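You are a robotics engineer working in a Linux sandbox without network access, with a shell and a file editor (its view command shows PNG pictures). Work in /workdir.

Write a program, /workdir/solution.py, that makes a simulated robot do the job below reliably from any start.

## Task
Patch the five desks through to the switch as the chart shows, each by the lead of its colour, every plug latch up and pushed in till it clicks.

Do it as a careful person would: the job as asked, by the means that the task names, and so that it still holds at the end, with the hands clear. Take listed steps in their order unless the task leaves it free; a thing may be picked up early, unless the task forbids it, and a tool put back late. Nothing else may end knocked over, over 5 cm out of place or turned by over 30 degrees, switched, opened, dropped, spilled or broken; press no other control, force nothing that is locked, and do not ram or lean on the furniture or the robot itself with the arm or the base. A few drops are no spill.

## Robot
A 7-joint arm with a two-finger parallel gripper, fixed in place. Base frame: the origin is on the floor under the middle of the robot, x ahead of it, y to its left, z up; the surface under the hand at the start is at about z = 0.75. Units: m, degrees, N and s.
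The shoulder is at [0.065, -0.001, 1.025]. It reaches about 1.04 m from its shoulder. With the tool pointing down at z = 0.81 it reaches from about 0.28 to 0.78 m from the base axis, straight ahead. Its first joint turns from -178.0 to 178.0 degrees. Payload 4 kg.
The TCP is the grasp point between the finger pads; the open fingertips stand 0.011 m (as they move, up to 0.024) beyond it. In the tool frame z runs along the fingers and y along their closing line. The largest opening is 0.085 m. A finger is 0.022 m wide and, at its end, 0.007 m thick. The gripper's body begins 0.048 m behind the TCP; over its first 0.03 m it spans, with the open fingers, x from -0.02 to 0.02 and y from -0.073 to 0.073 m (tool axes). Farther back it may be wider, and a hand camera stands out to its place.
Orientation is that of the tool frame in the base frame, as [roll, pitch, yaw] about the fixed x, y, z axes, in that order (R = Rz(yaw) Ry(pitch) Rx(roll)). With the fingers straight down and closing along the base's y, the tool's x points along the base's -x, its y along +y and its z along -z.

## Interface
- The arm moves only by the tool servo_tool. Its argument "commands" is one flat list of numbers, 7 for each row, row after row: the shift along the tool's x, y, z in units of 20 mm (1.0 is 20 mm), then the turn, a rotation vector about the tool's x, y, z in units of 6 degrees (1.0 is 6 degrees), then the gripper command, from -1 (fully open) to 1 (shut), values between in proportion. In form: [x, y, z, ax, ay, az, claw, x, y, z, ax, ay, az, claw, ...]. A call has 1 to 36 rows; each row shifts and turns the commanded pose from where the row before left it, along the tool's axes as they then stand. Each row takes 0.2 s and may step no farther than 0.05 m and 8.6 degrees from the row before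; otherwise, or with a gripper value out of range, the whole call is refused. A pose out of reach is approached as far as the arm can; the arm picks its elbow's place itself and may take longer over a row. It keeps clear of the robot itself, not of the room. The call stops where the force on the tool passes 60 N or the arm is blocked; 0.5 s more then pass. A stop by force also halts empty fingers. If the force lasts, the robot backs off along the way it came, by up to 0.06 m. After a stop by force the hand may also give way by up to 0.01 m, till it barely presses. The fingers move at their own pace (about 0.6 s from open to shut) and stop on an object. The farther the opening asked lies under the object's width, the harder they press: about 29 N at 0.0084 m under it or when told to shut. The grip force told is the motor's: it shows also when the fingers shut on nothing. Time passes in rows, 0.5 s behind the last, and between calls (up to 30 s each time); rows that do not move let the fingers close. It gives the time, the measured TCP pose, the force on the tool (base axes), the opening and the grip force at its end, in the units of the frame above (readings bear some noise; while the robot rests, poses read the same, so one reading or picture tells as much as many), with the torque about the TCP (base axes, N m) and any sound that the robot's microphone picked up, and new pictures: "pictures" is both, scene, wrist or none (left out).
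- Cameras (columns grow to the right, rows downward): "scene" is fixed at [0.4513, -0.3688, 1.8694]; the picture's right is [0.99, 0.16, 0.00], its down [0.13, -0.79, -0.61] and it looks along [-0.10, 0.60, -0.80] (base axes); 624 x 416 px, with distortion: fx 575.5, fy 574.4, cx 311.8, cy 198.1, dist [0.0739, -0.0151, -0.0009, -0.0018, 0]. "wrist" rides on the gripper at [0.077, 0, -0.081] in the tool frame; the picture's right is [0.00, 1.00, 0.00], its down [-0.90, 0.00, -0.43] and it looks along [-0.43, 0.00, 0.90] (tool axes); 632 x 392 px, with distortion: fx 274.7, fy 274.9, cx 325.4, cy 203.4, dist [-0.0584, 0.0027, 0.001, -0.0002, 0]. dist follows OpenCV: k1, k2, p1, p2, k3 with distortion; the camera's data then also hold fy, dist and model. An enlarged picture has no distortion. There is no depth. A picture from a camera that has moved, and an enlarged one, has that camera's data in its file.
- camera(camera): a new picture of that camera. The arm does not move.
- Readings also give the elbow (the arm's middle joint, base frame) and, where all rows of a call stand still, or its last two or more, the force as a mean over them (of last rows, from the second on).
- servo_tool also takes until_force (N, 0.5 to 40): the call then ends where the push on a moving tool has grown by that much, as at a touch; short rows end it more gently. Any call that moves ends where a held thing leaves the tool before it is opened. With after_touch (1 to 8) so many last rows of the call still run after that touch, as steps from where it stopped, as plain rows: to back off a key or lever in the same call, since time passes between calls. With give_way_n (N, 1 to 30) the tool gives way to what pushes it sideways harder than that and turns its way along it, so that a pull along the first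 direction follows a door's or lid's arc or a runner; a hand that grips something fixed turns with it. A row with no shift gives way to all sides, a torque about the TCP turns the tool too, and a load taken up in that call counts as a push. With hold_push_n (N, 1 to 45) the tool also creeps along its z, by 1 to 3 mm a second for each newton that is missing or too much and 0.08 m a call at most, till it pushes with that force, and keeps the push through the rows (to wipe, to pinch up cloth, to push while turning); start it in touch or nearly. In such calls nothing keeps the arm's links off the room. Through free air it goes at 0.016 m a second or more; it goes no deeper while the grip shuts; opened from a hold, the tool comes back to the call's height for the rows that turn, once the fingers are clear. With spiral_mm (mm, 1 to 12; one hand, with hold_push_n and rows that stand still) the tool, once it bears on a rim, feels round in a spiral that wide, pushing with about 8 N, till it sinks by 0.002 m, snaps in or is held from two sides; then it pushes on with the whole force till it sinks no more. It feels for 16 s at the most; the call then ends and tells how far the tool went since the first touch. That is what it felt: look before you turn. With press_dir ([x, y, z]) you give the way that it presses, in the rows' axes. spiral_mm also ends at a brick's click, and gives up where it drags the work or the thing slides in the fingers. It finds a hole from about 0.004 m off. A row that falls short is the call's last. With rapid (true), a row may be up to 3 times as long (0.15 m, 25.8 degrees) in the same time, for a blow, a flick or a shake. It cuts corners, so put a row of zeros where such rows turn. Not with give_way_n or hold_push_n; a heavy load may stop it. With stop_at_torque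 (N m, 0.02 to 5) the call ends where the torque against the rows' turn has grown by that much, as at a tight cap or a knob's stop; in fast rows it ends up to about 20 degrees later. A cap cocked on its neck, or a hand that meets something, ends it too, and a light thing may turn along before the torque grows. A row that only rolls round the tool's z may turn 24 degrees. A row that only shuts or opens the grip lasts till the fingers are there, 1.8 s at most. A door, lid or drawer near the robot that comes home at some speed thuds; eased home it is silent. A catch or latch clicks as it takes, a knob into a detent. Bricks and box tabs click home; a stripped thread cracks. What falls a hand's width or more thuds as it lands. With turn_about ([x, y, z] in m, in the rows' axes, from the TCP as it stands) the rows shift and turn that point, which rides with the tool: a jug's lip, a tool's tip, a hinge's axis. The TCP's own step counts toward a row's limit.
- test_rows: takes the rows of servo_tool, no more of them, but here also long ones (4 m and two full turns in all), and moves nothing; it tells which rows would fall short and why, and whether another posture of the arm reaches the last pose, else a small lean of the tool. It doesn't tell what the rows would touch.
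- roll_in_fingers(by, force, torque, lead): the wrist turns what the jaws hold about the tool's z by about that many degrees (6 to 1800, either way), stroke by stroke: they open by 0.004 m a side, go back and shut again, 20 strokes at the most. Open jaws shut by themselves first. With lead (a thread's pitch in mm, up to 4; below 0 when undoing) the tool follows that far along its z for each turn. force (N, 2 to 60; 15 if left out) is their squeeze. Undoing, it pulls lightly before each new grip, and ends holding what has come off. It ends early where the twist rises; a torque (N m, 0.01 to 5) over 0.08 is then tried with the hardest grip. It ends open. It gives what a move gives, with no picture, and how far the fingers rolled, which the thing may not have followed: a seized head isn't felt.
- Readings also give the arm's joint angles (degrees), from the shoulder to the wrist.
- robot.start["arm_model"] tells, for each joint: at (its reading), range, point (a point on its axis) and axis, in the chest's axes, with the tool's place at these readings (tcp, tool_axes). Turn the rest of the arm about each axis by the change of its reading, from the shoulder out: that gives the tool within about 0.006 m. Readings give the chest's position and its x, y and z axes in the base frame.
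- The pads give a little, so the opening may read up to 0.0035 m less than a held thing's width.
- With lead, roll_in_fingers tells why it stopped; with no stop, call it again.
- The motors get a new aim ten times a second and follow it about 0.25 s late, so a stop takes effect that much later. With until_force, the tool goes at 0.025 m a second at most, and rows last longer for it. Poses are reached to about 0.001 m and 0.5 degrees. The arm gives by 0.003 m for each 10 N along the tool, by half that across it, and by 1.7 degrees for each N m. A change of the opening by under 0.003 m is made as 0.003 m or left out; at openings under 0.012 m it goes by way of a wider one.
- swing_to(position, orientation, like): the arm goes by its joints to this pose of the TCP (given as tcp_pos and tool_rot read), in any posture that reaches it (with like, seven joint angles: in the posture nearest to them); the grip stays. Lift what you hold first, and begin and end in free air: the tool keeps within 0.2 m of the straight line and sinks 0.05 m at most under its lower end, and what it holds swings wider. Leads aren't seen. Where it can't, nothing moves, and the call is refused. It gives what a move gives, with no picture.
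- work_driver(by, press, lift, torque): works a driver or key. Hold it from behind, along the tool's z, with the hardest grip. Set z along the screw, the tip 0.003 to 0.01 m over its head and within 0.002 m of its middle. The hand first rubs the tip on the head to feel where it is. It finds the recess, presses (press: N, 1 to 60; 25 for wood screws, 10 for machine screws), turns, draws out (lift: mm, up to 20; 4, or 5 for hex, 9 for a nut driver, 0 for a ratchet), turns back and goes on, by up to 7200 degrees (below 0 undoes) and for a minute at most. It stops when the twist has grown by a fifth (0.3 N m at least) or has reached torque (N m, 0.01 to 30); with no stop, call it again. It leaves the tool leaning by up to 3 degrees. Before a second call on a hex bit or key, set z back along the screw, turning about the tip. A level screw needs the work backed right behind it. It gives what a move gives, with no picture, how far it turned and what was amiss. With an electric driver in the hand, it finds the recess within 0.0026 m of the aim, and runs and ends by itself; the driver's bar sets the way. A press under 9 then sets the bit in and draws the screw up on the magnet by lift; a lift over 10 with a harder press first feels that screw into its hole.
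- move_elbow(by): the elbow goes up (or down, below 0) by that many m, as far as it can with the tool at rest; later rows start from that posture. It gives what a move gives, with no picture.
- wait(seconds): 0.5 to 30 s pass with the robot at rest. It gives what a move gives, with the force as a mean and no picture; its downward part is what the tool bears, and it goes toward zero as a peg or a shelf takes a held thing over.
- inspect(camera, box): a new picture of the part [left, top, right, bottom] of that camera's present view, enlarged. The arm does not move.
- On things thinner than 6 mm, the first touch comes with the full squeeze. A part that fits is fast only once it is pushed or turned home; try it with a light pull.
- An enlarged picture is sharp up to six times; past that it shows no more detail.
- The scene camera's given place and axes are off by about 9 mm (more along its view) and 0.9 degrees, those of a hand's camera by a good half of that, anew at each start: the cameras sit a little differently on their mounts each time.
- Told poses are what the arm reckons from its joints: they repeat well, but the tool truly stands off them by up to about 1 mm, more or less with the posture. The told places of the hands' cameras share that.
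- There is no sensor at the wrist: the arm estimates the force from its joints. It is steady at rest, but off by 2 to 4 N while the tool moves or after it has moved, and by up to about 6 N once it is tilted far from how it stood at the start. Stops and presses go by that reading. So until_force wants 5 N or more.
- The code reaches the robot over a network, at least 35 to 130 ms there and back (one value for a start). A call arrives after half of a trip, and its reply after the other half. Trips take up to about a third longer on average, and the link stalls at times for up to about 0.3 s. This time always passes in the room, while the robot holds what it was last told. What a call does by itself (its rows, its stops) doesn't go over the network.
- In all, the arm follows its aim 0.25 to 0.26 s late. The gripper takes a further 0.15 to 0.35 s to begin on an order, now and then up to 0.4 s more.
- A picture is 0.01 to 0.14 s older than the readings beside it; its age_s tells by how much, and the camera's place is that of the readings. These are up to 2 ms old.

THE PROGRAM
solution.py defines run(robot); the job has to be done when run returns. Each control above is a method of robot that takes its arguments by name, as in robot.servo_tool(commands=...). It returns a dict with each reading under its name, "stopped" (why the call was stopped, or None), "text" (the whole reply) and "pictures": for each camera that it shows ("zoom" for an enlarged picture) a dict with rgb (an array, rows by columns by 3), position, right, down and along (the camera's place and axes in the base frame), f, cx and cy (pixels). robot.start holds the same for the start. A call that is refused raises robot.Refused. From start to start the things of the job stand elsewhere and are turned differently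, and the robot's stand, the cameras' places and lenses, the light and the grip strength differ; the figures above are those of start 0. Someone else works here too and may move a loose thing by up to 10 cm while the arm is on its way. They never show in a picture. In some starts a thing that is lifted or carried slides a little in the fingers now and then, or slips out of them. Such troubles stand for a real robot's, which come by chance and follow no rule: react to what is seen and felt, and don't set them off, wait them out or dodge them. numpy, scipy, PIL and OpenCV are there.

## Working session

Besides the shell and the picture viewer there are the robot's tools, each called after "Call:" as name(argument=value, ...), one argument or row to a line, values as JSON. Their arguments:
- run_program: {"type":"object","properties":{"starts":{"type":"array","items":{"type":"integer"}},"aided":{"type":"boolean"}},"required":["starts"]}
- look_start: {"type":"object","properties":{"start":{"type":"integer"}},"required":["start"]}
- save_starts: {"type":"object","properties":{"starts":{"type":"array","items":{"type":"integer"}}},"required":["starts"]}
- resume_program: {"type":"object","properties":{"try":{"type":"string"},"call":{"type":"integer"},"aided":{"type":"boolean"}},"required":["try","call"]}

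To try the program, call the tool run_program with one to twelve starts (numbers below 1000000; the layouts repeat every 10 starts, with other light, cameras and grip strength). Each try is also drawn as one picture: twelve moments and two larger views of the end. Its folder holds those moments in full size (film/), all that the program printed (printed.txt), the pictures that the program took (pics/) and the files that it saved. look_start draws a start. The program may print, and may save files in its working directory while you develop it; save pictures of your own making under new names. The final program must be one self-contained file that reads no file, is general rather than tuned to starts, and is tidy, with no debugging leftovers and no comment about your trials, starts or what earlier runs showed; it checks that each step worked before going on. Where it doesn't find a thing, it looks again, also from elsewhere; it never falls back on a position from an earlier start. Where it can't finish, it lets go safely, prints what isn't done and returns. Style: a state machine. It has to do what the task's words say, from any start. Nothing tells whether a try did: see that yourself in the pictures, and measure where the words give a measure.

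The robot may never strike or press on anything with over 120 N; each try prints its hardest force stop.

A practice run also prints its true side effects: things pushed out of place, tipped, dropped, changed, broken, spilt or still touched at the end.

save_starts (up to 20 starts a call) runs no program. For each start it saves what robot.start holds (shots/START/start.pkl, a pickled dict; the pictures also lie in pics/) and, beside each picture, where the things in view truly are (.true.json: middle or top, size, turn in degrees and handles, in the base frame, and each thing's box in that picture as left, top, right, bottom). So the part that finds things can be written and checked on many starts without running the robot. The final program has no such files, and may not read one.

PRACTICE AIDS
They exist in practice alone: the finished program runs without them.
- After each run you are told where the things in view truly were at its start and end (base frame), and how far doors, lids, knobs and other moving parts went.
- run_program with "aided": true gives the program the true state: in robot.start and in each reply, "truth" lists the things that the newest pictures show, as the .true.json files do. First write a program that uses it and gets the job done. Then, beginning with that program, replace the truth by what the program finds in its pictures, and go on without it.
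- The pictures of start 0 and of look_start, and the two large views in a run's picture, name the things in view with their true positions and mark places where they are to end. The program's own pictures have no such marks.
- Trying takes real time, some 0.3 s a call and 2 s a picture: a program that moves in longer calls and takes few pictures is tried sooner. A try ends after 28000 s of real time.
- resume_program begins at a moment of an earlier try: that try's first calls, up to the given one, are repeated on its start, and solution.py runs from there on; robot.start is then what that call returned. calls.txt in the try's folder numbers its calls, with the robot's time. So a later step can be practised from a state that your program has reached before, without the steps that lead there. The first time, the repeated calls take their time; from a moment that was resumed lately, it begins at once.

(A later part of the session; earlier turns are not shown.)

```bash
cd /workdir && cat src/f_plug.py src/g_grasp.py
```

```text
BARE, HIDDEN = -1, -2
LINK = 4 * MM


class Palette:
    """Tells the leads apart by the hues that the chart gives them."""

    def __init__(self, white, hues):
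        self.white, self.hues = white, np.array(hues)

    def classify(self, view):
        """For each pixel the lead that it shows, or BARE."""
        hue, saturation, chroma = colour_of(cv2.GaussianBlur(view.rgb, (0, 0), 0.7), self.white)
        off = np.abs(wrap(hue[..., None] - self.hues))
        lead = off.argmin(2)
        # Green is the palest lead, and shadows tend to blue.
        least = np.where(np.abs(self.hues - 140) < 40, 0.2, 0.3)[lead]
        vivid = (off.min(2) < 30) & (saturation > least) & (chroma > 0.07)
        leads = np.full(lead.shape, BARE, np.int16)
        for k in range(len(self.hues)):
            own = np.where(vivid & (lead == k), chroma, 0)
            leads[own > 0.48 * cv2.dilate(own, np.ones((7, 7)))] = k
        return leads


def paint_hull(image, pixels, value):
    hull = cv2.convexHull(np.clip(pixels, -5000, 5000).round().astype(np.int32))
    cv2.fillConvexPoly(image, hull, value)


def block(middle, axes, low, high):
    """The eight corners of a cuboid that is given in local coordinates."""
    return middle + np.array([[x, y, z] for x in (low[0], high[0]) for y in (low[1], high[1])
                              for z in (low[2], high[2])]) @ axes.T


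def patch(xs, ys):
    """A level grid of points, given in millimetres."""
    return np.stack(np.meshgrid(xs, ys, [0.0], indexing="ij"), -1).reshape(-1, 3) * MM


@dataclass(eq=False)
class Plug:
    lead: int
    pos: np.ndarray
    axes: np.ndarray
    score: float = 0.0
    cable: np.ndarray = None
    unseen: float = 0.0

    @property
    def heading(self):
        return bearing(self.axes[:, 0])

    def at(self, x, y=0.0, z=0.0):
        return self.pos + self.axes @ [x, y, z]

    def hull(self, margin=0.0):
        return block(self.pos, self.axes, np.array([TAIL, -BOOT[1], -BOOT[2]]) - margin,
                     np.array([NOSE[0], BOOT[1], BOOT[2]]) + margin)


class Plan:
    """The table from above: which lead lies where."""

    def __init__(self, views, palette, bench, seated, middle, axes, reach, cell):
        self.bench, self.seated = bench, seated
        self.middle, self.axes, self.cell = bench.above(middle, 7 * MM), axes, cell
        xs, ys = (np.arange(-r, r, cell) for r in reach)
        self.corner = np.array([xs[0], ys[0]])
        points = grid(self.middle, axes[:, 0], xs, axes[:, 1], ys)
        self.leads = np.full(points.shape[:2], HIDDEN, np.int16)
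        for view in views:
            leads = palette.classify(view)
            for solid in [box.corners() for box in bench.boxes] + [plug.hull(1.5 * MM) for plug in seated]:
                paint_hull(leads, view.project(solid), HIDDEN)
            pixels = view.project(points).astype(np.float32)
            seen = cv2.remap(leads, pixels[..., 0], pixels[..., 1], cv2.INTER_NEAREST, borderValue=HIDDEN)
            self.leads = np.where(self.leads == HIDDEN, seen, self.leads)
        behind = (points - bench.middle) @ bench.axes[:, 0] > BOX_DEPTH
        self.leads[behind] = self.leads[[0, -1]] = self.leads[:, [0, -1]] = HIDDEN

    def cells(self, points):
        return ((np.asarray(points) - self.middle) @ self.axes[:, :2] - self.corner) / self.cell

    def points(self, rows_and_columns):
        return self.middle + (self.corner + rows_and_columns[..., ::-1] * self.cell) @ self.axes[:, :2].T

    def lookup(self, points, image=None):
        image = self.leads if image is None else image
        column, row = np.moveaxis(np.round(self.cells(points)).astype(int), -1, 0)
        return image[np.clip(row, 0, image.shape[0] - 1), np.clip(column, 0, image.shape[1] - 1)]

    def mask(self, chosen, blur):
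        return cv2.GaussianBlur(np.float32(chosen), (0, 0), blur / self.cell)

    def search(self, lead):
        """The plugs of one lead: a coloured boot, its tail behind, and no colour beside or ahead."""
        def share(xs, ys, image):
            return np.array([self.lookup(spots[:, None] + patch(xs, ys) @ level_axes(heading).T, image).mean(1)
                             for heading in headings])

        own = self.mask(self.leads == lead, 0.9 * MM)
        maybe = own + 0.5 * self.mask((self.leads != lead) & (self.leads >= 0), 0.9 * MM)
        size, stride = round(11 * MM / self.cell), round(1.5 * MM / self.cell)
        likely = (cv2.blur(maybe, (size, size)) > 0.62) & (cv2.blur(own, (2 * size, 2 * size)) > 0.2)
        spots, headings = self.points(np.argwhere(likely[::stride, ::stride]) * stride), np.arange(0, 360, 5)
        if not len(spots):
            return []
        flanks = np.sort([0.5 * share((-9, -3, 3, 9), [side * 10], own) + 0.3 * share((-19, -23), [side * 6.5], own)
                          for side in (1, -1)], axis=0)
        scores = (share(range(-10, 11, 4), (-5.5, -2, 2, 5.5), maybe) + 0.4 * share(range(-30, -13, 3), (-1, 1), maybe)
                  - 0.5 * share((15.5, 19, 23, 27), (-4, 0, 4), own) - 0.8 * flanks[0] - 0.2 * flanks[1]) / 1.4
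        plugs = []
        while scores.max() > 0.58:
            turn, spot = np.unravel_index(scores.argmax(), scores.shape)
            plugs.append(Plug(lead, spots[spot] - UP * MM, level_axes(headings[turn]), scores.max()))
            local = (spots - spots[spot]) @ plugs[-1].axes
            scores[:, (np.abs(local[:, 0]) < 24 * MM) & (np.abs(local[:, 1]) < 10 * MM)] = 0
        return plugs

    def trace(self, lead, start, heading=None):
        """The course of a cable from a point on it, followed under others, up to a boot or as far as it shows."""
        own, filled = self.mask(self.leads == lead, 1.5 * MM), self.mask(self.leads != BARE, 1.5 * MM)
        gain = 1.3 * np.clip(2 * own - 0.6, 0, 1) + 1.1 * filled - 1.3
        boots = ndimage.distance_transform_edt(ndimage.distance_transform_edt(own > 0.5) * self.cell < 6.2 * MM) * self.cell < 5 * MM
        start, turns = np.append(start[:2], self.middle[2]), np.radians([-24, -13, -6, 0, 6, 13, 24])
        if heading is None:
            paths, angles = np.tile(start, (18, 1, 1)), np.radians(np.arange(0, 360, 20))
        else:
            paths = (start + np.outer(np.arange(-3, 4) * MM, level_axes(heading)[:, 1]))[:, None]
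            angles = np.full(len(paths), math.radians(heading))
        scores, in_boot, best_score, best = np.zeros(len(paths)), np.zeros(len(paths)), 0, paths[3]
        for n in range(round(1.08 * CABLE_LENGTH / LINK)):
            parent = np.repeat(np.arange(len(paths)), len(turns))
            turn = np.tile(turns, len(paths))
            angles = angles[parent] + turn
            ends = paths[parent, -1] + LINK * np.column_stack([np.cos(angles), np.sin(angles), 0 * angles])
            in_boot = in_boot[parent] + ((in_boot[parent] > 0) | self.lookup(ends, boots) & (n > 6))
            scores = scores[parent] + self.lookup(ends, gain) - np.where(in_boot, 30, 3) * turn ** 2 - 100 * (in_boot > 6)
            order = np.argsort(-scores)
            kinds = np.column_stack([ends[order, :2] / (2 * MM), angles[order] / 0.2]).round()
            keep = order[np.sort(np.unique(kinds, axis=0, return_index=True)[1])[:120]]
            paths = np.concatenate([paths[parent[keep]], ends[keep, None]], 1)
            angles, scores, in_boot = angles[keep], scores[keep], in_boot[keep]
            if scores[0] > best_score:
                best_score, best = scores[0], paths[0]
            if scores[0] < best_score - 25:
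                break
            if n > 12:
                column, row = self.cells(paths[0, -12]).round().astype(int)
                spent = gain[max(row - 3, 0):max(row + 4, 0), max(column - 3, 0):max(column + 4, 0)]
                spent[:] = np.minimum(spent, -0.2)
        return best

    def whole_course(self, lead):
        """The course of a cable, traced both ways from its longest piece."""
        parts, count = ndimage.label(self.leads == lead)
        if not count:
            return []
        windows = ndimage.find_objects(parts)
        cells = np.argwhere(parts == 1 + max(range(count), key=lambda k: sum(side.stop - side.start for side in windows[k])))
        half = self.trace(lead, self.points(cells[len(cells) // 2]))
        return half if len(half) < 13 else np.vstack([half[:-10:-1], self.trace(lead, half[-10], bearing(half[-13] - half[-9]))])

    def loose_plugs(self, lead):
        """The free ends of a lead, each with the course of its cable.  An end that doesn't look
        like a plug, as under other cables or over the table's edge, has the score zero."""
        def end_of(course, unseen):
            way = unit(course[-6] - course[-11])
            near = [p for p in plugs if np.linalg.norm(p.pos[:2] - course[-2, :2]) < 25 * MM and p.axes[:, 0] @ way > 0.5
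                    and np.linalg.norm(course[-20:] - p.at(TAIL), axis=1).min() < 6 * MM]
            plug = near[0] if near else Plug(lead, self.bench.above(course[-3], BOOT[2]), level_axes(bearing(way)))
            tail = np.linalg.norm(course[-20:] - plug.at(TAIL), axis=1)[::-1].argmin()
            return Plug(lead, plug.pos, plug.axes, plug.score, course[::-1][tail:], 0 if near else max(unseen, 0))

        plugs = self.search(lead)
        ends = [plug for plug in self.seated if plug.lead == lead]
        seated = len(ends)
        for plug in plugs:
            if plug.score > 0.74 and len(ends) < 2:
                plug.cable = self.trace(lead, plug.at(TAIL), plug.heading + 180)
                if len(plug.cable) > 12 or plug.score > 0.85:
                    ends.append(plug)
        if len(ends) < 2:
            course = self.trace(lead, ends[0].at(TAIL), ends[0].heading + 180) if ends else []
            whole = self.whole_course(lead) if len(course) * LINK < 0.85 * CABLE_LENGTH else []
            if len(whole) > len(course) + 10:
                backward = ends and np.linalg.norm(whole[-1] - ends[0].pos) < np.linalg.norm(whole[0] - ends[0].pos)
                course = whole[::-1] if backward else whole
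            if len(course) > 24:
                unseen = (CABLE_LENGTH - len(course) * LINK) / (2 - len(ends))
                ends += [end_of(way, unseen) for way in (course, course[::-1])[:2 - len(ends)]]
        return ends[seated:]

    def lies_under(self, plug, lead):
        """How many millimetres of the plug's cable show the colour of another lead."""
        points = plug.cable[:-1, None] + np.diff(plug.cable, axis=0)[:, None] * np.arange(0, 1, MM / LINK)[:, None]
        return (self.lookup(points) == lead).sum() + (self.lookup(plug.pos + patch(range(-22, 31), [0]) @ plug.axes.T) == lead).sum()


def boot_shapes():
    """Points on the skin of the boot, of its tail and of the first bit of cable: three convex parts."""
    radius = 1.5 * MM
    ball = np.array([unit(np.array(v) - 1.0) for v in np.ndindex(3, 3, 3) if v != (1, 1, 1)]) * radius
    boot = (block(np.zeros(3), np.eye(3), radius - BOOT, BOOT - radius)[:, None] + ball).reshape(-1, 3)
    turn = np.linspace(0, 2 * np.pi, 16, endpoint=False)

    def ring(x, r):
        return np.column_stack([np.full(16, x), r * np.cos(turn), r * np.sin(turn)])

    return [boot, np.vstack([ring(-BOOT[0], 4.8 * MM), ring(TAIL, 3.2 * MM)]),
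            np.vstack([ring(TAIL, 2.3 * MM), ring(TAIL - 12 * MM, 2.3 * MM)])]


BOOT_SHAPES = boot_shapes()


def outside(pixels, shape):
    """How far the pixels lie outside the convex hull of the shape; below zero inside."""
    hull = shape[cv2.convexHull(shape.astype(np.float32), returnPoints=False)[:, 0]]
    edge = np.roll(hull, -1, 0) - hull
    normal = edge[:, ::-1] * [1, -1] / np.linalg.norm(edge, axis=1, keepdims=True)
    return (pixels @ normal.T - (hull * normal).sum(1)).max(1)


def fit_plug(view, leads, guess, spread, reach=2.5 * MM, nose=None, start=None):
    """Fits the plug's outline to that of its colour in the picture.  `spread` is how far the guess
    may be off (three shifts, three turns, in its own axes); `nose` may give the pixel of the middle
    of its tip's upper edge.  The score is the share of the boot's outline that the picture bears out."""
    def posed(x):
        return Plug(guess.lead, guess.at(*x[:3]), guess.axes @ Rotation.from_rotvec(x[3:6]).as_matrix())

    def distances(x, pixels):
        plug = posed(x)
        return np.min([outside(pixels, view.project(plug.pos + s @ plug.axes.T)) for s in BOOT_SHAPES], 0) * pixel + x[6]

    def residuals(x, pixels, limit):
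        misses = np.tanh(distances(x, pixels) / limit) * limit / (0.2 * MM) * math.sqrt(pixel / (8 * MM))
        parts = [misses, x[:6] / spread, [x[6] / (0.3 * MM)]]
        if nose is not None:
            parts.append((view.project(posed(x).at(NOSE[0], 0, NOSE[2])) - nose) * pixel / (0.07 * MM))
        return np.concatenate(parts)

    own = np.uint8(leads == guess.lead)
    outlines, _ = cv2.findContours(cv2.morphologyEx(own, cv2.MORPH_CLOSE, np.ones((3, 3))), cv2.RETR_LIST, cv2.CHAIN_APPROX_NONE)
    if not outlines:
        return Plug(guess.lead, guess.pos, guess.axes)
    rim = np.concatenate(outlines)[:, 0]
    foreign = cv2.dilate(np.uint8((leads >= 0) & (leads != guess.lead)), np.ones((5, 5)))
    rim = rim[(foreign[rim[:, 1], rim[:, 0]] == 0) & (rim > 0).all(1) & (rim < np.array(own.shape[::-1]) - 1).all(1)].astype(float)
    pixel = (guess.pos - view.pos) @ view.axes[:, 2] / view.f
    x = np.zeros(7)
    if start is not None:
        x[:6] = *((start.pos - guess.pos) @ guess.axes), *Rotation.from_matrix(guess.axes.T @ start.axes).as_rotvec()
    for limit in (reach, reach / 2, 0.6 * MM):
        near = rim[np.abs(distances(x, rim)) < 1.5 * limit]
        x = least_squares(residuals, x, args=(near, limit), x_scale=[MM, MM, MM, 0.05, 0.05, 0.05, MM], max_nfev=12).x
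    plug = posed(x)
    outline = cv2.convexHull(view.project(plug.pos + BOOT_SHAPES[0] @ plug.axes.T).astype(np.float32))
    on_boot = np.abs(outside(rim, outline[:, 0].astype(float)) * pixel + x[6]) < 0.5 * MM
    plug.score = on_boot.sum() / cv2.arcLength(outline, True)
    return plug


def latch_notch(view, leads, plug):
    """How deep the grey latch reaches into the boot's colour, seen from above."""
    xs, ys = np.arange(6, 16, 0.1) * MM, np.array([-4.5, -4, -3.5, -1, 0, 1, 3.5, 4, 4.5]) * MM
    own = view.sample(grid(plug.at(0, 0, BOOT[2]), plug.axes[:, 0], xs, plug.axes[:, 1], ys), np.float32(leads == plug.lead))
    front = np.array([xs[np.nonzero(row > 0.5)[0][-1]] if row.max() > 0.5 else xs[0] for row in own])
    left, middle, right = np.median(front.reshape(3, 3), 1)
    return min(left, right) - middle


def nose_tip(view, plug):
    """The middle of the tip's upper edge in the picture, where it stands out against a dark box."""
    grey = view.rgb.mean(2)
    top, (ahead, left, _) = plug.at(0, 0, NOSE[2]), plug.axes.T
    steps, inside = np.arange(-3.5, 3.5, 0.05) * MM, np.arange(-4.5, 4.6, 0.5) * MM
    profile = view.sample(grid(top, ahead, NOSE[0] + steps, left, inside), grey).mean(0)
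    if profile[:20].mean() < 1.4 * profile.min():
        return None
    tip = NOSE[0] + edge_between(ndimage.gaussian_filter1d(profile, 2), steps)
    steps, inside = np.arange(-1.2, 1.2, 0.03) * MM, tip - np.arange(1, 4, 0.25) * MM
    corners = []
    for side in (left, -left):
        profile = view.sample(grid(top, side, NOSE[1] + steps, ahead, inside), grey).mean(0)
        corners.append(top + ahead * tip + side * (NOSE[1] + edge_between(ndimage.gaussian_filter1d(profile, 2), steps)))
    return view.project(np.mean(corners, 0))


def locate_jack(view, box, index):
    """The middle of the jack's opening in this picture, or None if it isn't there to be seen."""
    def pattern(y, z):
        frame = (np.abs(y) < FRAME_SIZE[0] / 2) & (np.abs(z + JACK_HEIGHT - FRAME_HEIGHT) < FRAME_SIZE[1] / 2)
        opening = (np.abs(y) < 6.55 * MM) & (np.abs(z) < 4.55 * MM)
        notch = (np.abs(y) < 2.85 * MM) & (np.abs(z - 6.6 * MM) < 1.3 * MM)
        return cv2.GaussianBlur(np.float32(frame & ~opening & ~notch), (0, 0), 1.5)

    cell, play = 0.1 * MM, 40
    ys, zs = np.arange(-75 - play, 76 + play) * cell, np.arange(-20 - play, 119 + play) * cell
    seen = view.sample(grid(box.port(index), box.axes[:, 1], ys, UP, zs), np.log(view.rgb.mean(2) + 8))
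    likeness = cv2.matchTemplate(seen, pattern(*np.meshgrid(ys[play:-play], zs[play:-play])), cv2.TM_CCOEFF_NORMED)
    _, best, _, (column, row) = cv2.minMaxLoc(likeness)
    return box.port(index) + (box.axes[:, 1] * (column - play) + UP * (row - play)) * cell if best > 0.6 else None


@dataclass
class Grasp:
    """The tool's pose with the open fingertips on the table.  They come down `run_up` behind it
    and slide forward, which sweeps other cables off the plug."""
    pos: np.ndarray
    axes: np.ndarray
    heading: float
    gap: float
    run_up: float = 0.0

    @property
    def landing(self):
        return self.pos - level_axes(self.heading)[:, 0] * self.run_up


def rolled_axes(heading, lean, roll):
    return Rotation.from_rotvec(level_axes(heading)[:, 0] * math.radians(roll)).as_matrix() @ tool_axes(heading, lean)


def grasp_at(bench, point, heading, gap, lean=0.0, roll=0.0, run_up=0.0):
    axes = rolled_axes(heading, lean, roll)
    tips = bench.above(point, np.abs(axes[2, :2]) @ [11 * MM, gap / 2 + 7 * MM])
    return Grasp(tips - axes[:, 2] * TIP, axes, heading, gap, run_up)


def hand_is_clear(plan, pos, axes, gap, margin=2 * MM):
    """Whether the hand can come straight down to this pose past the boxes and the seated plugs."""
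    heights = np.arange(0, 80, 3) * MM
    out, half = gap / 2 + np.interp(heights, *HAND.T), np.where(heights < 37 * MM, 11 * MM, 14 * MM)
    points = pos + np.vstack([np.column_stack([x * half, y * out, TIP - heights])
                              for x in (-1, 0, 1) for y in (-1, -0.5, 0, 0.5, 1)]) @ axes.T
    low = points[points[:, 2] < plan.bench.table + BOX_HEIGHT + margin]
    if any((box.distance(low) < margin).any() for box in plan.bench.boxes):
        return False
    for plug in plan.seated:
        x, y, z = ((low - plug.pos) @ plug.axes).T
        if ((x > TAIL - 8 * MM) & (np.abs(y) < BOOT[1] + margin) & (z < BOOT[2] + margin)).any():
            return False
    return True


def can_reach(point, heading):
    """Whether the hand can hover over this point of the table with that heading."""
    hover = np.append(point[:2], TABLE_Z + HOVER)
    return abs(wrap(heading - bearing(point - SHOULDER))) < 152 and 0.28 < stretch(hover) < 0.72


def clutter(plan, plugs):
    """The plan's obstacles: 1 for a cable, 4 for a plug."""
    image = np.float32(plan.leads >= 0)
    for plug in plugs:
        paint_hull(image, plan.cells(plug.hull()), 4)
    return image


def clutter_around(plan, plug, others, length):
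    """The obstacles that stay when the plug is moved with that length of its cable."""
    moved = np.zeros(plan.leads.shape, np.uint8)
    course = np.vstack([plug.at(NOSE[0]), plug.cable[:round(length / LINK)]])
    cv2.polylines(moved, [plan.cells(course).round().astype(np.int32)], False, 1, round(24 * MM / plan.cell))
    image = clutter(plan, others)
    return np.where(moved & (plan.leads == plug.lead) & (image < 4), 0, image)


def under_fingers(plan, image, grasp, start, end):
    """The image under the fingertips while they slide from `start` to `end`, behind the grasp."""
    out = np.arange(-1, 10, 1.5) + grasp.gap / 2 / MM
    points = patch(np.arange(-start / MM - 12, 12.1 - end / MM, 2), [*out, *-out])
    return plan.lookup(grasp.pos + grasp.axes[:, 2] * TIP + points @ level_axes(grasp.heading).T, image)


def is_covered(plan, plug):
    leads = plan.lookup(plug.pos + patch(range(-20, 31), (-3, 0, 3)) @ plug.axes.T)
    return ((leads >= 0) & (leads != plug.lead)).sum() > 5


def plan_grasp(plan, plug, others, lean):
    """The plainest way to take the plug by its boot with the camera behind it, or None."""
    if not can_reach(plug.pos, plug.heading):
        return None
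    image = clutter(plan, others)
    paint_hull(image, plan.cells(plug.hull(1.5 * MM)), 0)
    covered = is_covered(plan, plug)
    best_cost, best = math.inf, None
    for roll, gap, back, run_up in product((0, 8, -8), (22, 19), (2, 7, 11), range(0, 49, 6)):
        cost = abs(roll) / 4 + (22 - gap) / 4 + back / 6 + run_up / 15 + (run_up > 0)
        if cost >= best_cost:
            continue
        grasp = grasp_at(plan.bench, plug.at(-back * MM), plug.heading, gap * MM, lean, roll, run_up * MM)
        landing = under_fingers(plan, image, grasp, grasp.run_up, grasp.run_up)
        if landing.mean() > 0.01:
            if covered or run_up or roll or landing.max() > 1:
                continue
            cost += 2
        if under_fingers(plan, image, grasp, grasp.run_up, 0).max() > 1:
            cost += 3
        if cost < best_cost and all(hand_is_clear(plan, pos, grasp.axes, grasp.gap) and plan.bench.to_edge(pos) > 0
                                    for pos in (grasp.pos, grasp.landing)):
            best_cost, best = cost, grasp
    return best


def crowding(plan, image, pos, heading):
    """How poor a place this is for a plug that is to be picked up."""
    bench, axes = plan.bench, level_axes(heading)
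    near = plan.lookup(pos + patch(range(-36, 37, 3), range(-27, 28, 3)) @ axes.T, image).mean()
    wide = plan.lookup(pos + patch(range(-54, 55, 6), range(-48, 49, 6)) @ axes.T, image).mean()
    ahead, left, _ = (pos - bench.middle) @ bench.axes
    astray = max(0, 85 * MM - bench.room(pos)) + max(0, ahead + 60 * MM) + 3 * max(0, 50 * MM - bench.to_edge(pos), abs(left) - 0.4)
    grasp = grasp_at(bench, pos, heading, OPEN)
    awkward = not (can_reach(pos, heading - 15) and can_reach(pos, heading + 15) and hand_is_clear(plan, grasp.pos, grasp.axes, OPEN, 12 * MM))
    return 30 * near + 15 * wide + astray / (15 * MM) + 4 * awkward


def plan_tow(plan, plug, others, skip=0):
    """A grasp on the plug's cable and a path for it that trails the plug into the open: points
    and headings of the hand.  None if the cable has no free stretch."""
    bench, image = plan.bench, clutter(plan, others)
    anchors = [seated.at(TAIL) for seated in plan.seated if seated.lead == plug.lead]
    best_cost, best = math.inf, None
    for k in range(3 + skip, min(len(plug.cable) - 3, round(0.6 * CABLE_LENGTH / LINK)), 2):
        if k * LINK / (60 * MM) + 1 > best_cost:
            break
        spot, heading = plug.cable[k], bearing(plug.cable[k - 2] - plug.cable[k + 2])
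        grasp = grasp_at(bench, spot, heading if can_reach(spot, heading) else heading + 180, 17 * MM)
        if (under_fingers(plan, image, grasp, 2 * MM, -2 * MM).mean() > 0.01 or bench.to_edge(spot) < 15 * MM
                or not can_reach(spot, grasp.heading) or not hand_is_clear(plan, grasp.pos, grasp.axes, grasp.gap, 3 * MM)):
            continue
        around = clutter_around(plan, plug, others, k * LINK + 0.1)
        rod = plug.pos[:2] - spot[:2]
        length = np.linalg.norm(rod) + plug.unseen
        for angle in range(-100, 101, 20):
            way, hand, path = level_axes(heading + 180 + angle)[:, 0], grasp.pos, []
            trailer, turn = spot[:2] + unit(rod) * length, 0
            for n in range(1, 31):
                hand = hand + way * 10 * MM
                trailer = hand[:2] + unit(trailer - hand[:2]) * length
                turn += np.clip(wrap(bearing(trailer - hand[:2]) - bearing(rod) - turn), -7, 7)
                cost = k * LINK / (60 * MM) + n / 10 + abs(angle) / 150
                slack = [CABLE_LENGTH - k * LINK - plug.unseen - 50 * MM - np.linalg.norm(hand - anchor) for anchor in anchors]
                if (cost > best_cost or min(slack, default=1) < 0 and n > 1 and np.linalg.norm(hand - anchors[0]) > np.linalg.norm(path[-1][0] - anchors[0])
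                        or bench.to_edge(hand) < 15 * MM or not can_reach(hand, grasp.heading + turn)
                        or not hand_is_clear(plan, hand, tool_axes(grasp.heading + turn), grasp.gap, 3 * MM)):
                    break
                path.append((hand, grasp.heading + turn))
                if n >= 4 and n % 2 == 0:
                    trailing = plug.heading if length > 0.15 else bearing(rod)
                    cost += crowding(plan, around, bench.above(trailer, BOOT[2]), trailing + turn)
                    if cost < best_cost:
                        best_cost, best = cost, (grasp, list(path))
    return best


def finished_course(bench, seats):
    """Roughly where a lead comes to lie once both its plugs are in: a V that points at the robot."""
    tails = np.array([bench.above(seat.at(TAIL), BOOT[2]) for seat in seats])
    sag = 0.92 * math.sqrt(max(CABLE_LENGTH ** 2 - np.sum((tails[0] - tails[1]) ** 2), 0)) / 2
    knees, tip = tails - bench.axes[:, 0] * 0.2 * sag, tails.mean(0) - bench.axes[:, 0] * sag
    return np.vstack([np.linspace(a, b, 20) for tail, knee in zip(tails, knees) for a, b in ((tail, knee), (knee, tip))])


def hindrance(plan, plugs, seats, later):
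    """How much it gets in the way of the plugs `later` to finish the lead of `plugs` before theirs.
    Worst is to lift a lead that lies under them, as that hauls them along."""
    course = finished_course(plan.bench, seats)
    overhangs = any(plan.bench.to_edge(plug.cable).min(initial=1) < 0 for plug in later)
    cost = 10 * (max(plan.lies_under(plug, later[0].lead) for plug in plugs) > 2)
    for plug in later:
        cost += 2 * any(np.linalg.norm((plug.pos - seat.at(TAIL))[:2]) < 60 * MM for seat in seats)
        cost += (3 if overhangs else 1) * (np.linalg.norm(course - plug.pos, axis=1).min() < 28 * MM)
    return cost
```

```bash
cd /workdir && cat src/h_job.py
```

```text
class State(Enum):
    SURVEY = auto()
    CALIBRATE = auto()
    READ = auto()
    CHOOSE = auto()
    INSPECT = auto()
    GRIP = auto()
    CARRY = auto()
    ALIGN = auto()
    ENTER = auto()
    PUSH = auto()
    RELEASE = auto()
    TOW = auto()
    REGRIP = auto()
    SET_DOWN = auto()
    TURN_OVER = auto()
    CHECK = auto()
    RETIRE = auto()
    DONE = auto()


@dataclass(eq=False)
class Socket:
    """A jack that the chart wants filled."""
    lead: int
    box: Box
    index: int
    name: str
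    filled: bool = False
    clicked: bool = False
    pushes: int = 0

    def seat(self):
        return Plug(self.lead, self.box.port(self.index, back=SEATED - NOSE[0]), self.box.axes)

    @property
    def lean(self):
        """How the hand has to lean to push a plug in here."""
        return lean_for(self.box.port(self.index, 50 * MM), self.box.heading)

    def vacate(self):
        self.filled, self.clicked, self.pushes = False, False, 0


STANDOFF = 19 * MM
MAX_SURVEYS, MAX_ROUNDS, MAX_PUSHES = 3, 32, 3


class Job:
    def __init__(self, robot):
        self.robot = robot
        self.arm = Arm(robot)
        self.eye = Eye(robot, self.arm)
        self.boxes, self.views, self.sockets, self.snags = [], [], [], []
        self.surveys, self.rounds, self.searches = 0, 0, 0
        self.turns = Counter()

    def run(self):
        state = State.SURVEY
        while state is not State.DONE:
            state = self.step(state)

    def step(self, state):
        return getattr(self, state.name.lower())()

    # Finding the boxes and reading the chart.

    def survey(self):
        """Sweeps the table for the two boxes; each further sweep looks from elsewhere."""
        self.surveys += 1
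        if self.surveys > MAX_SURVEYS:
            return State.RETIRE
        self.arm.open_to(OPEN)
        if self.arm.joints[5] > 0 or self.surveys > 1:
            self.arm.reset_posture()
        self.boxes, self.views = [], []
        start = bearing(self.arm.pos - SHOULDER)
        reach, lean, distance = ((0.6, 15, 0.38), (0.7, 25, 0.42), (0.5, 5, 0.4))[self.surveys - 1]
        for azimuth in sorted(range(-35 - 10 * self.surveys, 96 + 10 * self.surveys, 30), key=lambda a: abs(a - start)):
            self.eye.face(SHOULDER * [1, 1, 0] + level_axes(azimuth) @ [reach, 0, TABLE_Z + BOX_HEIGHT], azimuth, lean, distance)
            for box in find_boxes(self.eye.shoot()):
                if all(np.linalg.norm(box.foot - other.foot) > 0.1 for other in self.boxes):
                    self.boxes.append(box)
            if len(self.boxes) == 2:
                self.boxes.sort(key=lambda box: -bearing(box.foot))
                return State.CALIBRATE
        return State.SURVEY

    def calibrate(self):
        for k, turn, lean, distance, slant in [(0, 0, 25, 0.27, 15), (0, 80, 0, 0.28, 12), (0, -65, 5, 0.30, 12),
                                               (1, -90, 0, 0.28, 12), (1, 0, 30, 0.27, 15), (1, 60, 5, 0.30, 12)]:
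            box = self.boxes[k]
            self.eye.face(box.foot + UP * 45 * MM, box.heading + turn + 5 * (self.surveys - 1), lean, distance, slant)
            view = self.eye.shoot(box.marks(), 20)
            self.views.append((view, bright_quads(view)))
            self.eye.mount, self.boxes, counts, miss = calibrate(self.views, self.boxes, self.eye.mount)
        self.say("calibrated", counts, miss)
        return State.READ if min(counts) >= 2 * PORTS and miss < 0.6 else State.SURVEY

    def read(self):
        """Reads the labels and the chart, from one place after another, till they agree."""
        bench = self.bench = Bench(self.boxes)
        views = [view for view, _ in self.views]
        self.stand_back()
        white = bench.survey_table(self.eye.shoot())
        ahead, left, _ = bench.axes.T
        for side, sight, distance in ((0, 65, 0.42), (0.06, 55, 0.38), (-0.06, 60, 0.4), (0, 50, 0.48)):
            for box in self.boxes:
                box.names = read_labels(views, box)
            middle = bench.spot(0.17, side, 0.14)
            self.eye.face(middle, bench.heading, sight - 33, distance, 33)
            rows = read_chart(self.eye.shoot(rectangle(middle, left * 0.2, ahead * 0.06 + UP * 0.12)), white, self.boxes)
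            self.say("chart", bench.depth, [(a, round(b), c) for a, b, c in rows])
            self.sockets = self.sockets_for(rows)
            if self.sockets:
                self.palette = Palette(white, [hue for _, hue, _ in rows])
                return State.CHOOSE
            for box in self.boxes:
                self.eye.face(box.port(2.5, BOX_HEIGHT, LABEL_BACK), box.heading, sight - 45, 0.28)
                views.append(self.eye.shoot(box.marks(), 20))
        return State.SURVEY

    def sockets_for(self, rows):
        """The jacks that the chart's rows name; none unless each row joins one box to the other."""
        names = [name for desk, _, port in rows for name in (desk, port)]
        if len(rows) != LEADS or None in names or len(set(names)) < len(names):
            return []
        for boxes in (self.boxes, self.boxes[::-1]):
            if all(box.names.count(name) == 1 for box, name in zip(boxes * LEADS, names)):
                return [Socket(lead, box, box.names.index(name), f"{colour_name(hue)} lead in {name}")
                        for lead, (desk, hue, port) in enumerate(rows) for box, name in zip(boxes, (desk, port))]
        return []

    # Choosing a plug.

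    def stand_back(self, side=0.0):
        """Takes the hand high above the table, from where the camera sees all of it."""
        arm, bench = self.arm, self.bench
        pose = bench.spot(-0.165, side, 0.35), bench.heading, -6
        arm.rise_to(bench.table + 0.13)
        if not arm.travel(*pose) or abs(arm.joints[2]) > 120:
            arm.reset_posture()
            arm.travel(*pose)
        if abs(arm.joints[2]) > 70:
            arm.raise_elbow()

    def seated(self):
        return [socket.seat() for socket in self.sockets if socket.filled]

    def overview(self):
        bench, side = self.bench, (0, 0.15, -0.15)[self.searches % 3]
        self.stand_back(side)
        ahead, left, _ = bench.axes.T
        views = [self.eye.shoot(rectangle(bench.spot(-0.15, side + half), left * 0.14, ahead * 0.16)) for half in (0.12, -0.12)]
        views.append(self.eye.shoot())
        return Plan(views, self.palette, bench, self.seated(), bench.spot(-0.15, side), bench.axes, (0.24, 0.55), MM)

    def failures(self, plug):
        """How often the plug has been tried in vain where it lies now."""
        return sum(old.lead == plug.lead and np.linalg.norm(old.pos - plug.pos) < 15 * MM for old in self.snags)

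    def snag(self, state):
        self.snags.append(self.plug)
        return state

    def next_lead(self, loose):
        """The first of the order in which the leads get least in each other's way."""
        def cost(first, later):
            begun = any(socket.filled for socket in self.sockets if socket.lead == later)
            stuck = min(map(self.failures, loose[first])) // 4
            seats = [socket.seat() for socket in self.sockets if socket.lead == first]
            return hindrance(self.plan, loose[first], seats, loose[later]) + 5 * begun + 6 * stuck

        costs = {pair: cost(*pair) for pair in permutations(loose, 2)}
        nearest_first = sorted(loose, key=lambda lead: min(self.bench.room(plug.pos) for plug in loose[lead]))
        order = min(permutations(nearest_first), key=lambda leads: sum(costs[pair] for pair in combinations(leads, 2)))
        self.say("order", order, {k: v for k, v in costs.items() if v >= 10})
        return order[0]

    def choose(self):
        self.rounds += 1
        empty = [socket for socket in self.sockets if not socket.filled]
        if not empty or self.rounds > MAX_ROUNDS:
            return State.CHECK
        self.plan = self.overview()
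        loose = {lead: self.plan.loose_plugs(lead) for lead in {socket.lead for socket in empty}}
        self.searches = 0 if all(loose.values()) else self.searches + 1
        loose = {lead: plugs for lead, plugs in loose.items() if plugs}
        if not loose:
            return State.CHOOSE
        lead = self.next_lead(loose)
        plugs, sockets = loose[lead], sorted((s for s in empty if s.lead == lead), key=lambda s: -bearing(s.box.foot))
        # The left plug of a pair goes to the left box, so that the lead isn't crossed; the jack
        # that is nearer to the cable comes first, as that leaves the other plug where it lies.
        across = sum(plug.axes[:, 1] for plug in plugs)
        pairs = zip(sorted(plugs, key=lambda p: -p.pos @ across), sockets) if len(plugs) == 2 else product(plugs, sockets)
        self.plug, self.socket = min(pairs, key=lambda pair: (
            self.failures(pair[0]) // 2, np.linalg.norm(pair[0].cable.mean(0) - pair[1].seat().pos)))
        self.others = [plug for plugs in loose.values() for plug in plugs if plug is not self.plug]
        in_reach = can_reach(self.plug.pos, self.plug.heading) and self.bench.to_edge(self.plug.pos) > 0
        return State.INSPECT if in_reach and self.failures(self.plug) % 2 == 0 else State.TOW

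    def look_down(self, point, heading):
        """Stands the camera above the point and a little behind it."""
        lean = lean_for(self.bench.above(point + level_axes(heading)[:, 0] * 45 * MM, HOVER + 15 * MM), heading)
        self.eye.face(point, heading, lean, (self.bench.table + 0.196 - point[2]) / math.cos(math.radians(10 + lean)), 10)

    def inspect(self):
        """A close look, and the choice of a grasp."""
        plug = self.plug
        self.look_down(plug.pos, plug.heading)
        view = self.eye.shoot(rectangle(plug.at(-15 * MM), plug.axes[:, 0] * 50 * MM, plug.axes[:, 1] * 50 * MM))
        near = Plan([view], self.palette, self.bench, self.seated(), plug.pos, plug.axes, (80 * MM, 60 * MM), 0.5 * MM)
        doubt, likeness = (10 * MM, 0.9) if plug.score else (25 * MM, 0.7)
        found = [p for p in near.search(plug.lead)
                 if np.linalg.norm(p.pos - plug.pos) < doubt and p.axes[:, 0] @ plug.axes[:, 0] > likeness]
        if not found:
            return self.snag(State.CHOOSE if plug.score else State.TOW)
        leads = self.palette.classify(view)
        self.plug = fit_plug(view, leads, found[0], np.array([3 * MM, 3 * MM, 1 * MM, 0.02, 0.03, 0.1]))
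        self.plug.cable = plug.cable
        self.grasp = plan_grasp(near, self.plug, self.others, self.socket.lean)
        self.covered = is_covered(near, self.plug)
        self.latch_up = latch_notch(view, leads, self.plug) > 1.2 * MM
        self.say("near", self.plug, "notch", latch_notch(view, leads, self.plug), "covered", self.covered, self.grasp)
        return State.GRIP if self.grasp and self.plug.score > 0.3 else self.snag(State.TOW)

    # Picking it up.

    def come_down(self, grasp):
        """Lowers the open fingers till they touch.  Returns how far that is above the table."""
        arm = self.arm
        arm.open_to(grasp.gap)
        if (arm.line(self.bench.above(grasp.landing, HOVER), grasp.axes, rest=0)
                and arm.line(grasp.landing + UP * 40 * MM, step=20 * MM)):
            arm.touch(-UP * 52 * MM, 7)
        return arm.pos[2] - grasp.pos[2]

    def grip(self):
        arm, plug, grasp = self.arm, self.plug, self.grasp
        height = self.come_down(grasp)
        self.say("touched", height)
        if abs(height) > 6.5 * MM:
            return self.snag(State.CHOOSE)
        arm.line(grasp.pos + UP * (height + 0.8 * MM), step=6 * MM, until_force=10)
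        arm.open_to(0)
        if arm.gap > 2 * BOOT[1] + 2 * MM and height < 3 * MM:
            # A cable lies beside the boot: grip above it.
            arm.open_to(grasp.gap)
            arm.line(arm.aim + UP * 4.7 * MM)
            arm.open_to(0)
        self.say("shut", arm.gap, (arm.pos - grasp.pos) @ plug.axes)
        on_its_side = abs(arm.gap - 2 * BOOT[2]) < 0.8 * MM
        if abs(arm.gap - 2 * BOOT[1]) > 1.2 * MM and not on_its_side:
            arm.open_to(grasp.gap)
            return self.snag(State.CHOOSE)
        local = arm.axes.T @ (self.bench.above(plug.pos, BOOT[2] + abs(arm.axes[2, 1]) * 5 * MM) - arm.pos)
        self.held = local * [1, 0, 1], tool_axes(0, self.socket.lean).T
        if self.covered or grasp.run_up:
            back = arm.aim - plug.axes[:, 0] * 45 * MM + UP * 6 * MM
            if hand_is_clear(self.plan, back, arm.aim_axes, arm.gap):
                arm.line(back, step=10 * MM, rest=0)
        return State.TURN_OVER if on_its_side else State.CARRY

    def in_hand(self):
        return Plug(self.plug.lead, self.arm.pos + self.arm.axes @ self.held[0], self.arm.axes @ self.held[1])

    def holds_plug(self):
        return abs(self.arm.gap - 2 * BOOT[1]) < 3 * MM

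    def pose_at(self, depth):
        """The tool's pose that has the held plug square to the jack, its tip that deep in it."""
        box = self.socket.box
        axes = box.axes @ self.held[1].T
        return self.jack + box.axes[:, 0] * (depth - NOSE[0]) - axes @ self.held[0], axes

    def depth(self):
        return (self.in_hand().at(NOSE[0]) - self.jack) @ self.socket.box.axes[:, 0]

    def arch_from(self, anchor):
        """Points and headings that lift a half-patched lead off the table and lay it down from above."""
        arm, box = self.arm, self.socket.box
        ahead, left, _ = box.axes.T
        span = (self.jack - anchor) @ left
        side, lifted = np.sign(span), self.bench.above(arm.aim, 0.25) - anchor
        last = anchor + left * (span + side * 0.07) - ahead * 0.09 + UP * 0.09
        turn = arm.turn_to(last, box.heading + side * 45)
        return [(anchor + lifted * min(1, 0.85 * CABLE_LENGTH / np.linalg.norm(lifted)), arm.heading),
                (anchor + left * side * 0.1 - ahead * 0.15 + UP * 0.38, arm.heading + turn / 2), (last, arm.heading + turn)]

    def carry(self):
        arm, socket = self.arm, self.socket
        self.jack, self.misses = socket.box.port(socket.index), 0
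        pos, axes = self.pose_at(-STANDOFF)
        stops = [(self.bench.above(arm.aim, HOVER), arm.heading)]
        for twin in self.seated():
            if twin.lead == socket.lead:
                stops += self.arch_from(twin.at(TAIL))
        for to, heading in stops + [(self.bench.above(pos, HOVER), socket.box.heading)]:
            arm.travel(to, heading, socket.lean, step=0.02, spin=6, until_force=15)
            if arm.stopped:
                return self.snag(State.SET_DOWN)
        if arm.line(pos, axes, step=0.015, rest=2):
            self.say("carried", arm.force @ socket.box.axes, arm.gap)
            return State.ALIGN
        return self.snag(State.SET_DOWN)

    # Plugging it in.

    def align(self):
        """Measures the plug in the fingers and the jack in one picture."""
        arm, box = self.arm, self.socket.box
        guess = self.in_hand()
        frame = rectangle(self.jack, box.axes[:, 1] * 13 * MM, UP * 15 * MM)
        view = self.eye.shoot(np.vstack([guess.hull(4 * MM), frame]))
        leads = self.palette.classify(view)
        spread = np.array([0.8 * MM, 1 * MM, 2 * MM, 0.005, 0.1, 0.005])
        rough = fit_plug(view, leads, guess, 2 * spread, reach=6 * MM)
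        nose = nose_tip(view, rough)
        plug = fit_plug(view, leads, guess, spread, nose=nose, start=rough)
        jack = locate_jack(view, box, self.socket.index)
        self.say("align", plug, (plug.pos - guess.pos) @ guess.axes / MM, nose is not None, jack is not None and (jack - self.jack) @ box.axes / MM, latch_notch(view, leads, plug))
        if plug.score < 0.25 or not self.holds_plug():
            return State.SET_DOWN
        if not self.latch_up and abs(latch_notch(view, leads, plug)) < 0.3 * MM:
            return State.TURN_OVER
        pitch = Rotation.from_matrix(tool_axes(0) @ arm.axes.T @ plug.axes).as_rotvec(degrees=True)[1]
        self.held = arm.axes.T @ (plug.pos - arm.pos), tool_axes(0, pitch).T
        self.sight = arm.axes.T @ unit(plug.at(NOSE[0]) - view.pos)
        if jack is not None:
            self.jack = jack
        if abs(pitch - self.socket.lean) > 17 or not hand_is_clear(self.plan, *self.pose_at(SEATED - 4 * MM), arm.gap, 0):
            return State.SET_DOWN
        return State.ENTER

    def enter(self):
        """Brings the nose into the jack's mouth."""
        arm, ahead = self.arm, self.socket.box.axes[:, 0]
        arm.heard = ""
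        arm.line(*self.pose_at(-5 * MM), step=6 * MM)
        arm.touch(ahead * (SEATED + 8 * MM), 8)
        met = self.depth()
        self.say("met", met)
        if self.holds_plug() and met < 3 * MM:
            self.misses += 1
            if self.misses == 1 and -10 * MM < met < -1.2 * MM:
                # The picture gave the nose's line of sight; the touch tells how far along it the nose is.
                self.held = self.held[0] - self.sight * met / (arm.axes @ self.sight @ ahead), self.held[1]
                arm.line(arm.aim - ahead * 5 * MM, rest=0)
                return State.ENTER
            arm.press(ahead, 15, 10, spiral_mm=3)
            self.say("spiral", self.depth())
            if self.depth() > 3 * MM:
                self.square_up()
        if self.holds_plug() and self.depth() > 2.5 * MM:
            return State.PUSH
        arm.line(*self.pose_at(-STANDOFF), step=8 * MM, rest=2)
        return State.ALIGN if self.misses < 4 and self.holds_plug() else State.SET_DOWN

    def square_up(self):
        """Feeling for the mouth leaves the plug askew: turns it square about its nose."""
        depth = self.depth()
        self.jack = self.in_hand().at(NOSE[0]) - self.socket.box.axes[:, 0] * depth
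        self.arm.line(*self.pose_at(depth - 0.5 * MM))

    def push(self):
        """Presses harder and harder till the latch clicks, then once more to the stop."""
        arm, socket = self.arm, self.socket
        ahead = socket.box.axes[:, 0]
        for force in (17, 24, 31, 38, 45)[:2 if socket.clicked else 4 + (socket.pushes > 0)]:
            arm.press(ahead, force, 9)
            self.say("pressed", force, self.depth(), arm.force @ socket.box.axes, arm.heard)
            if "snap" in arm.heard:
                arm.press(ahead, force, 5)
                break
        arm.relax(ahead)
        self.say("home", self.depth(), arm.force @ socket.box.axes)
        socket.pushes += 1
        if not socket.clicked and "snap" not in arm.heard and socket.pushes >= MAX_PUSHES:
            if arm.line(*self.pose_at(-STANDOFF), step=4 * MM, until_force=20):
                socket.vacate()
                return State.SET_DOWN
        return State.RELEASE

    def release(self):
        arm, socket = self.arm, self.socket
        arm.open_to(OPEN)
        arm.line(arm.aim - socket.box.axes[:, 0] * 3 * MM + UP * 5 * MM, rest=0)
        arm.line(self.bench.above(arm.aim, HOVER), tool_axes(socket.box.heading, socket.lean), rest=0)
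        socket.clicked |= "snap" in arm.heard
        return State.REGRIP if self.judge(socket) else State.CHOOSE

    def judge(self, socket):
        """Looks at the jack, up to three times, and notes whether it is done.  True if its plug
        wants another push."""
        seat = socket.seat()
        for side, turn in ((0, 0), (25 * MM, 15), (-25 * MM, -15)):
            self.look_down(seat.at(0, side), socket.box.heading + turn)
            view = self.eye.shoot(seat.hull(12 * MM))
            leads = self.palette.classify(view)
            plug = fit_plug(view, leads, seat, np.array([6 * MM, 1.5 * MM, 0.3 * MM, 0.02, 0.03, 0.05]), reach=5 * MM)
            self.say("seat", plug, (plug.pos - seat.pos) @ seat.axes / MM, latch_notch(view, leads, plug))
            if plug.score > 0.35:
                break
        else:
            socket.vacate()
            return False
        self.socket, self.plug = socket, plug
        short = (seat.pos - plug.pos) @ seat.axes[:, 0]
        if short > 3 * MM:
            socket.clicked = False
        if socket.clicked:
            socket.filled = short < 1.5 * MM or socket.pushes > 1
        else:
            socket.filled = short < 0.8 * MM and socket.pushes > 1 and latch_notch(view, leads, plug) > 0.6 * MM
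        return not socket.filled

    def regrip(self):
        """Takes hold of a plug that sits in its jack, but not home."""
        arm, socket, plug = self.arm, self.socket, self.plug
        pos = plug.at(-5 * MM, 0, -4 * MM) - tool_axes(socket.box.heading, socket.lean)[:, 2] * TIP
        arm.heard = ""
        arm.travel(self.bench.above(pos, HOVER), socket.box.heading, socket.lean)
        if arm.line(pos, step=10 * MM, until_force=8):
            arm.open_to(0)
        if self.holds_plug():
            self.held = arm.axes.T @ (plug.pos - arm.pos), tool_axes(0, socket.lean).T
            self.jack = socket.box.port(socket.index)
            return State.PUSH
        socket.pushes += 1
        if socket.pushes <= MAX_PUSHES:
            return State.RELEASE
        arm.open_to(OPEN)
        return State.CHOOSE

    # Getting at plugs that lie badly.

    def tow(self):
        """Draws a plug that the fingers can't get at into the open by its cable."""
        arm = self.arm
        tow = plan_tow(self.plan, self.plug, self.others, skip=self.failures(self.plug) // 2 * 3)
        self.say("tow", tow and ((tow[0].pos - self.bench.middle) @ self.bench.axes / MM, len(tow[1]), (tow[1][-1][0] - self.bench.middle) @ self.bench.axes / MM, round(tow[1][-1][1] - tow[0].heading)))
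        if tow is None:
            return self.snag(State.CHOOSE)
        grasp, path = tow
        arm.rise_to(self.bench.table + HOVER)
        arm.travel(self.bench.above(grasp.pos, HOVER), grasp.heading)
        height = self.come_down(grasp)
        if abs(height) < 5.5 * MM:
            arm.line(arm.aim + UP * 0.6 * MM, rest=0)
            arm.open_to(0)
            self.say("touched", height, "shut", arm.gap)
            lift = UP * 18 * MM
            if 0.4 < arm.gap / CABLE_WIDTH < 1.7 and arm.line(grasp.pos + lift, grasp.axes, step=10 * MM, rest=0):
                arm.follow([(pos + lift, tool_axes(heading)) for pos, heading in path], until_force=9)
                arm.touch(-1.3 * lift)
            arm.open_to(grasp.gap)
        return self.snag(State.CHOOSE)

    def free_place(self, headings, least_room=0.0):
        """The nearest clear bit of table for the held plug, and a heading for it."""
        bench = self.bench
        image = np.where(self.plan.leads == self.plug.lead, 0, clutter(self.plan, self.others))
        here = bench.above(self.arm.aim, BOOT[2])
        places = here + patch(range(-196, 57, 14), range(-126, 127, 14)) @ bench.axes.T
        twins = [twin.pos for twin in self.plan.seated if twin.lead == self.plug.lead]
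        return min(product(places, headings), key=lambda p: (
            crowding(self.plan, image, *p) + np.linalg.norm(p[0] - here) / 0.12 + 20 * (bench.room(p[0]) < least_room)
            + 20 * any(np.linalg.norm(p[0] - twin) > 0.8 * CABLE_LENGTH for twin in twins)))

    def lay_down(self, pos, heading, roll=0.0):
        arm, height = self.arm, HOVER - 10 * MM
        arm.rise_to(self.bench.table + height)
        arm.travel(self.bench.above(pos, height), heading, arm.lean, step=0.02, spin=6, until_force=15)
        axes = rolled_axes(arm.heading, arm.lean, roll)
        arm.line(arm.aim + (arm.aim_axes - axes) @ self.held[0], axes)
        arm.touch(-UP * (arm.aim[2] - self.bench.table))

    def set_down(self):
        """Lays the held plug on a free bit of table."""
        if self.arm.gap > 3 * MM:
            self.lay_down(*self.free_place(self.arm.heading + np.array([0, -30, 30])))
        self.arm.open_to(OPEN)
        return State.CHOOSE

    def turn_over(self):
        """Lays the held plug down on an edge, so that it tips onto its next side."""
        arm, lead = self.arm, self.plug.lead
        roll = 60 * (-1) ** (self.turns[lead] // 3)
        self.turns[lead] += 1
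        self.lay_down(*self.free_place(self.bench.heading + np.array([0, -20, 20]), 0.13), roll)
        arm.open_to(OPEN + 6 * MM)
        arm.line(arm.aim - arm.aim_axes[:, 2] * 30 * MM, step=6 * MM)
        arm.rise_to(self.bench.table + HOVER)
        arm.line(arm.aim, rolled_axes(arm.heading, 0, 0))
        return State.CHOOSE

    # Finishing.

    def check(self):
        """A last look at every plug, as later work may have loosened one."""
        self.arm.rise_to(self.bench.table + HOVER)
        for socket in sorted(self.sockets, key=lambda s: bearing(s.seat().pos)):
            if socket.filled and self.judge(socket) and self.rounds <= MAX_ROUNDS:
                return State.REGRIP
        done = all(socket.filled for socket in self.sockets)
        return State.RETIRE if done or self.rounds > MAX_ROUNDS else State.CHOOSE

    def retire(self):
        if self.sockets:
            self.stand_back()
        else:
            print("Not done: the boxes or the chart could not be made out.")
        for socket in self.sockets:
            if not socket.filled:
                print("Not done:", socket.name)
        return State.DONE

    def say(self, *what):
        pass


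def run(robot):
    Job(robot).run()
```

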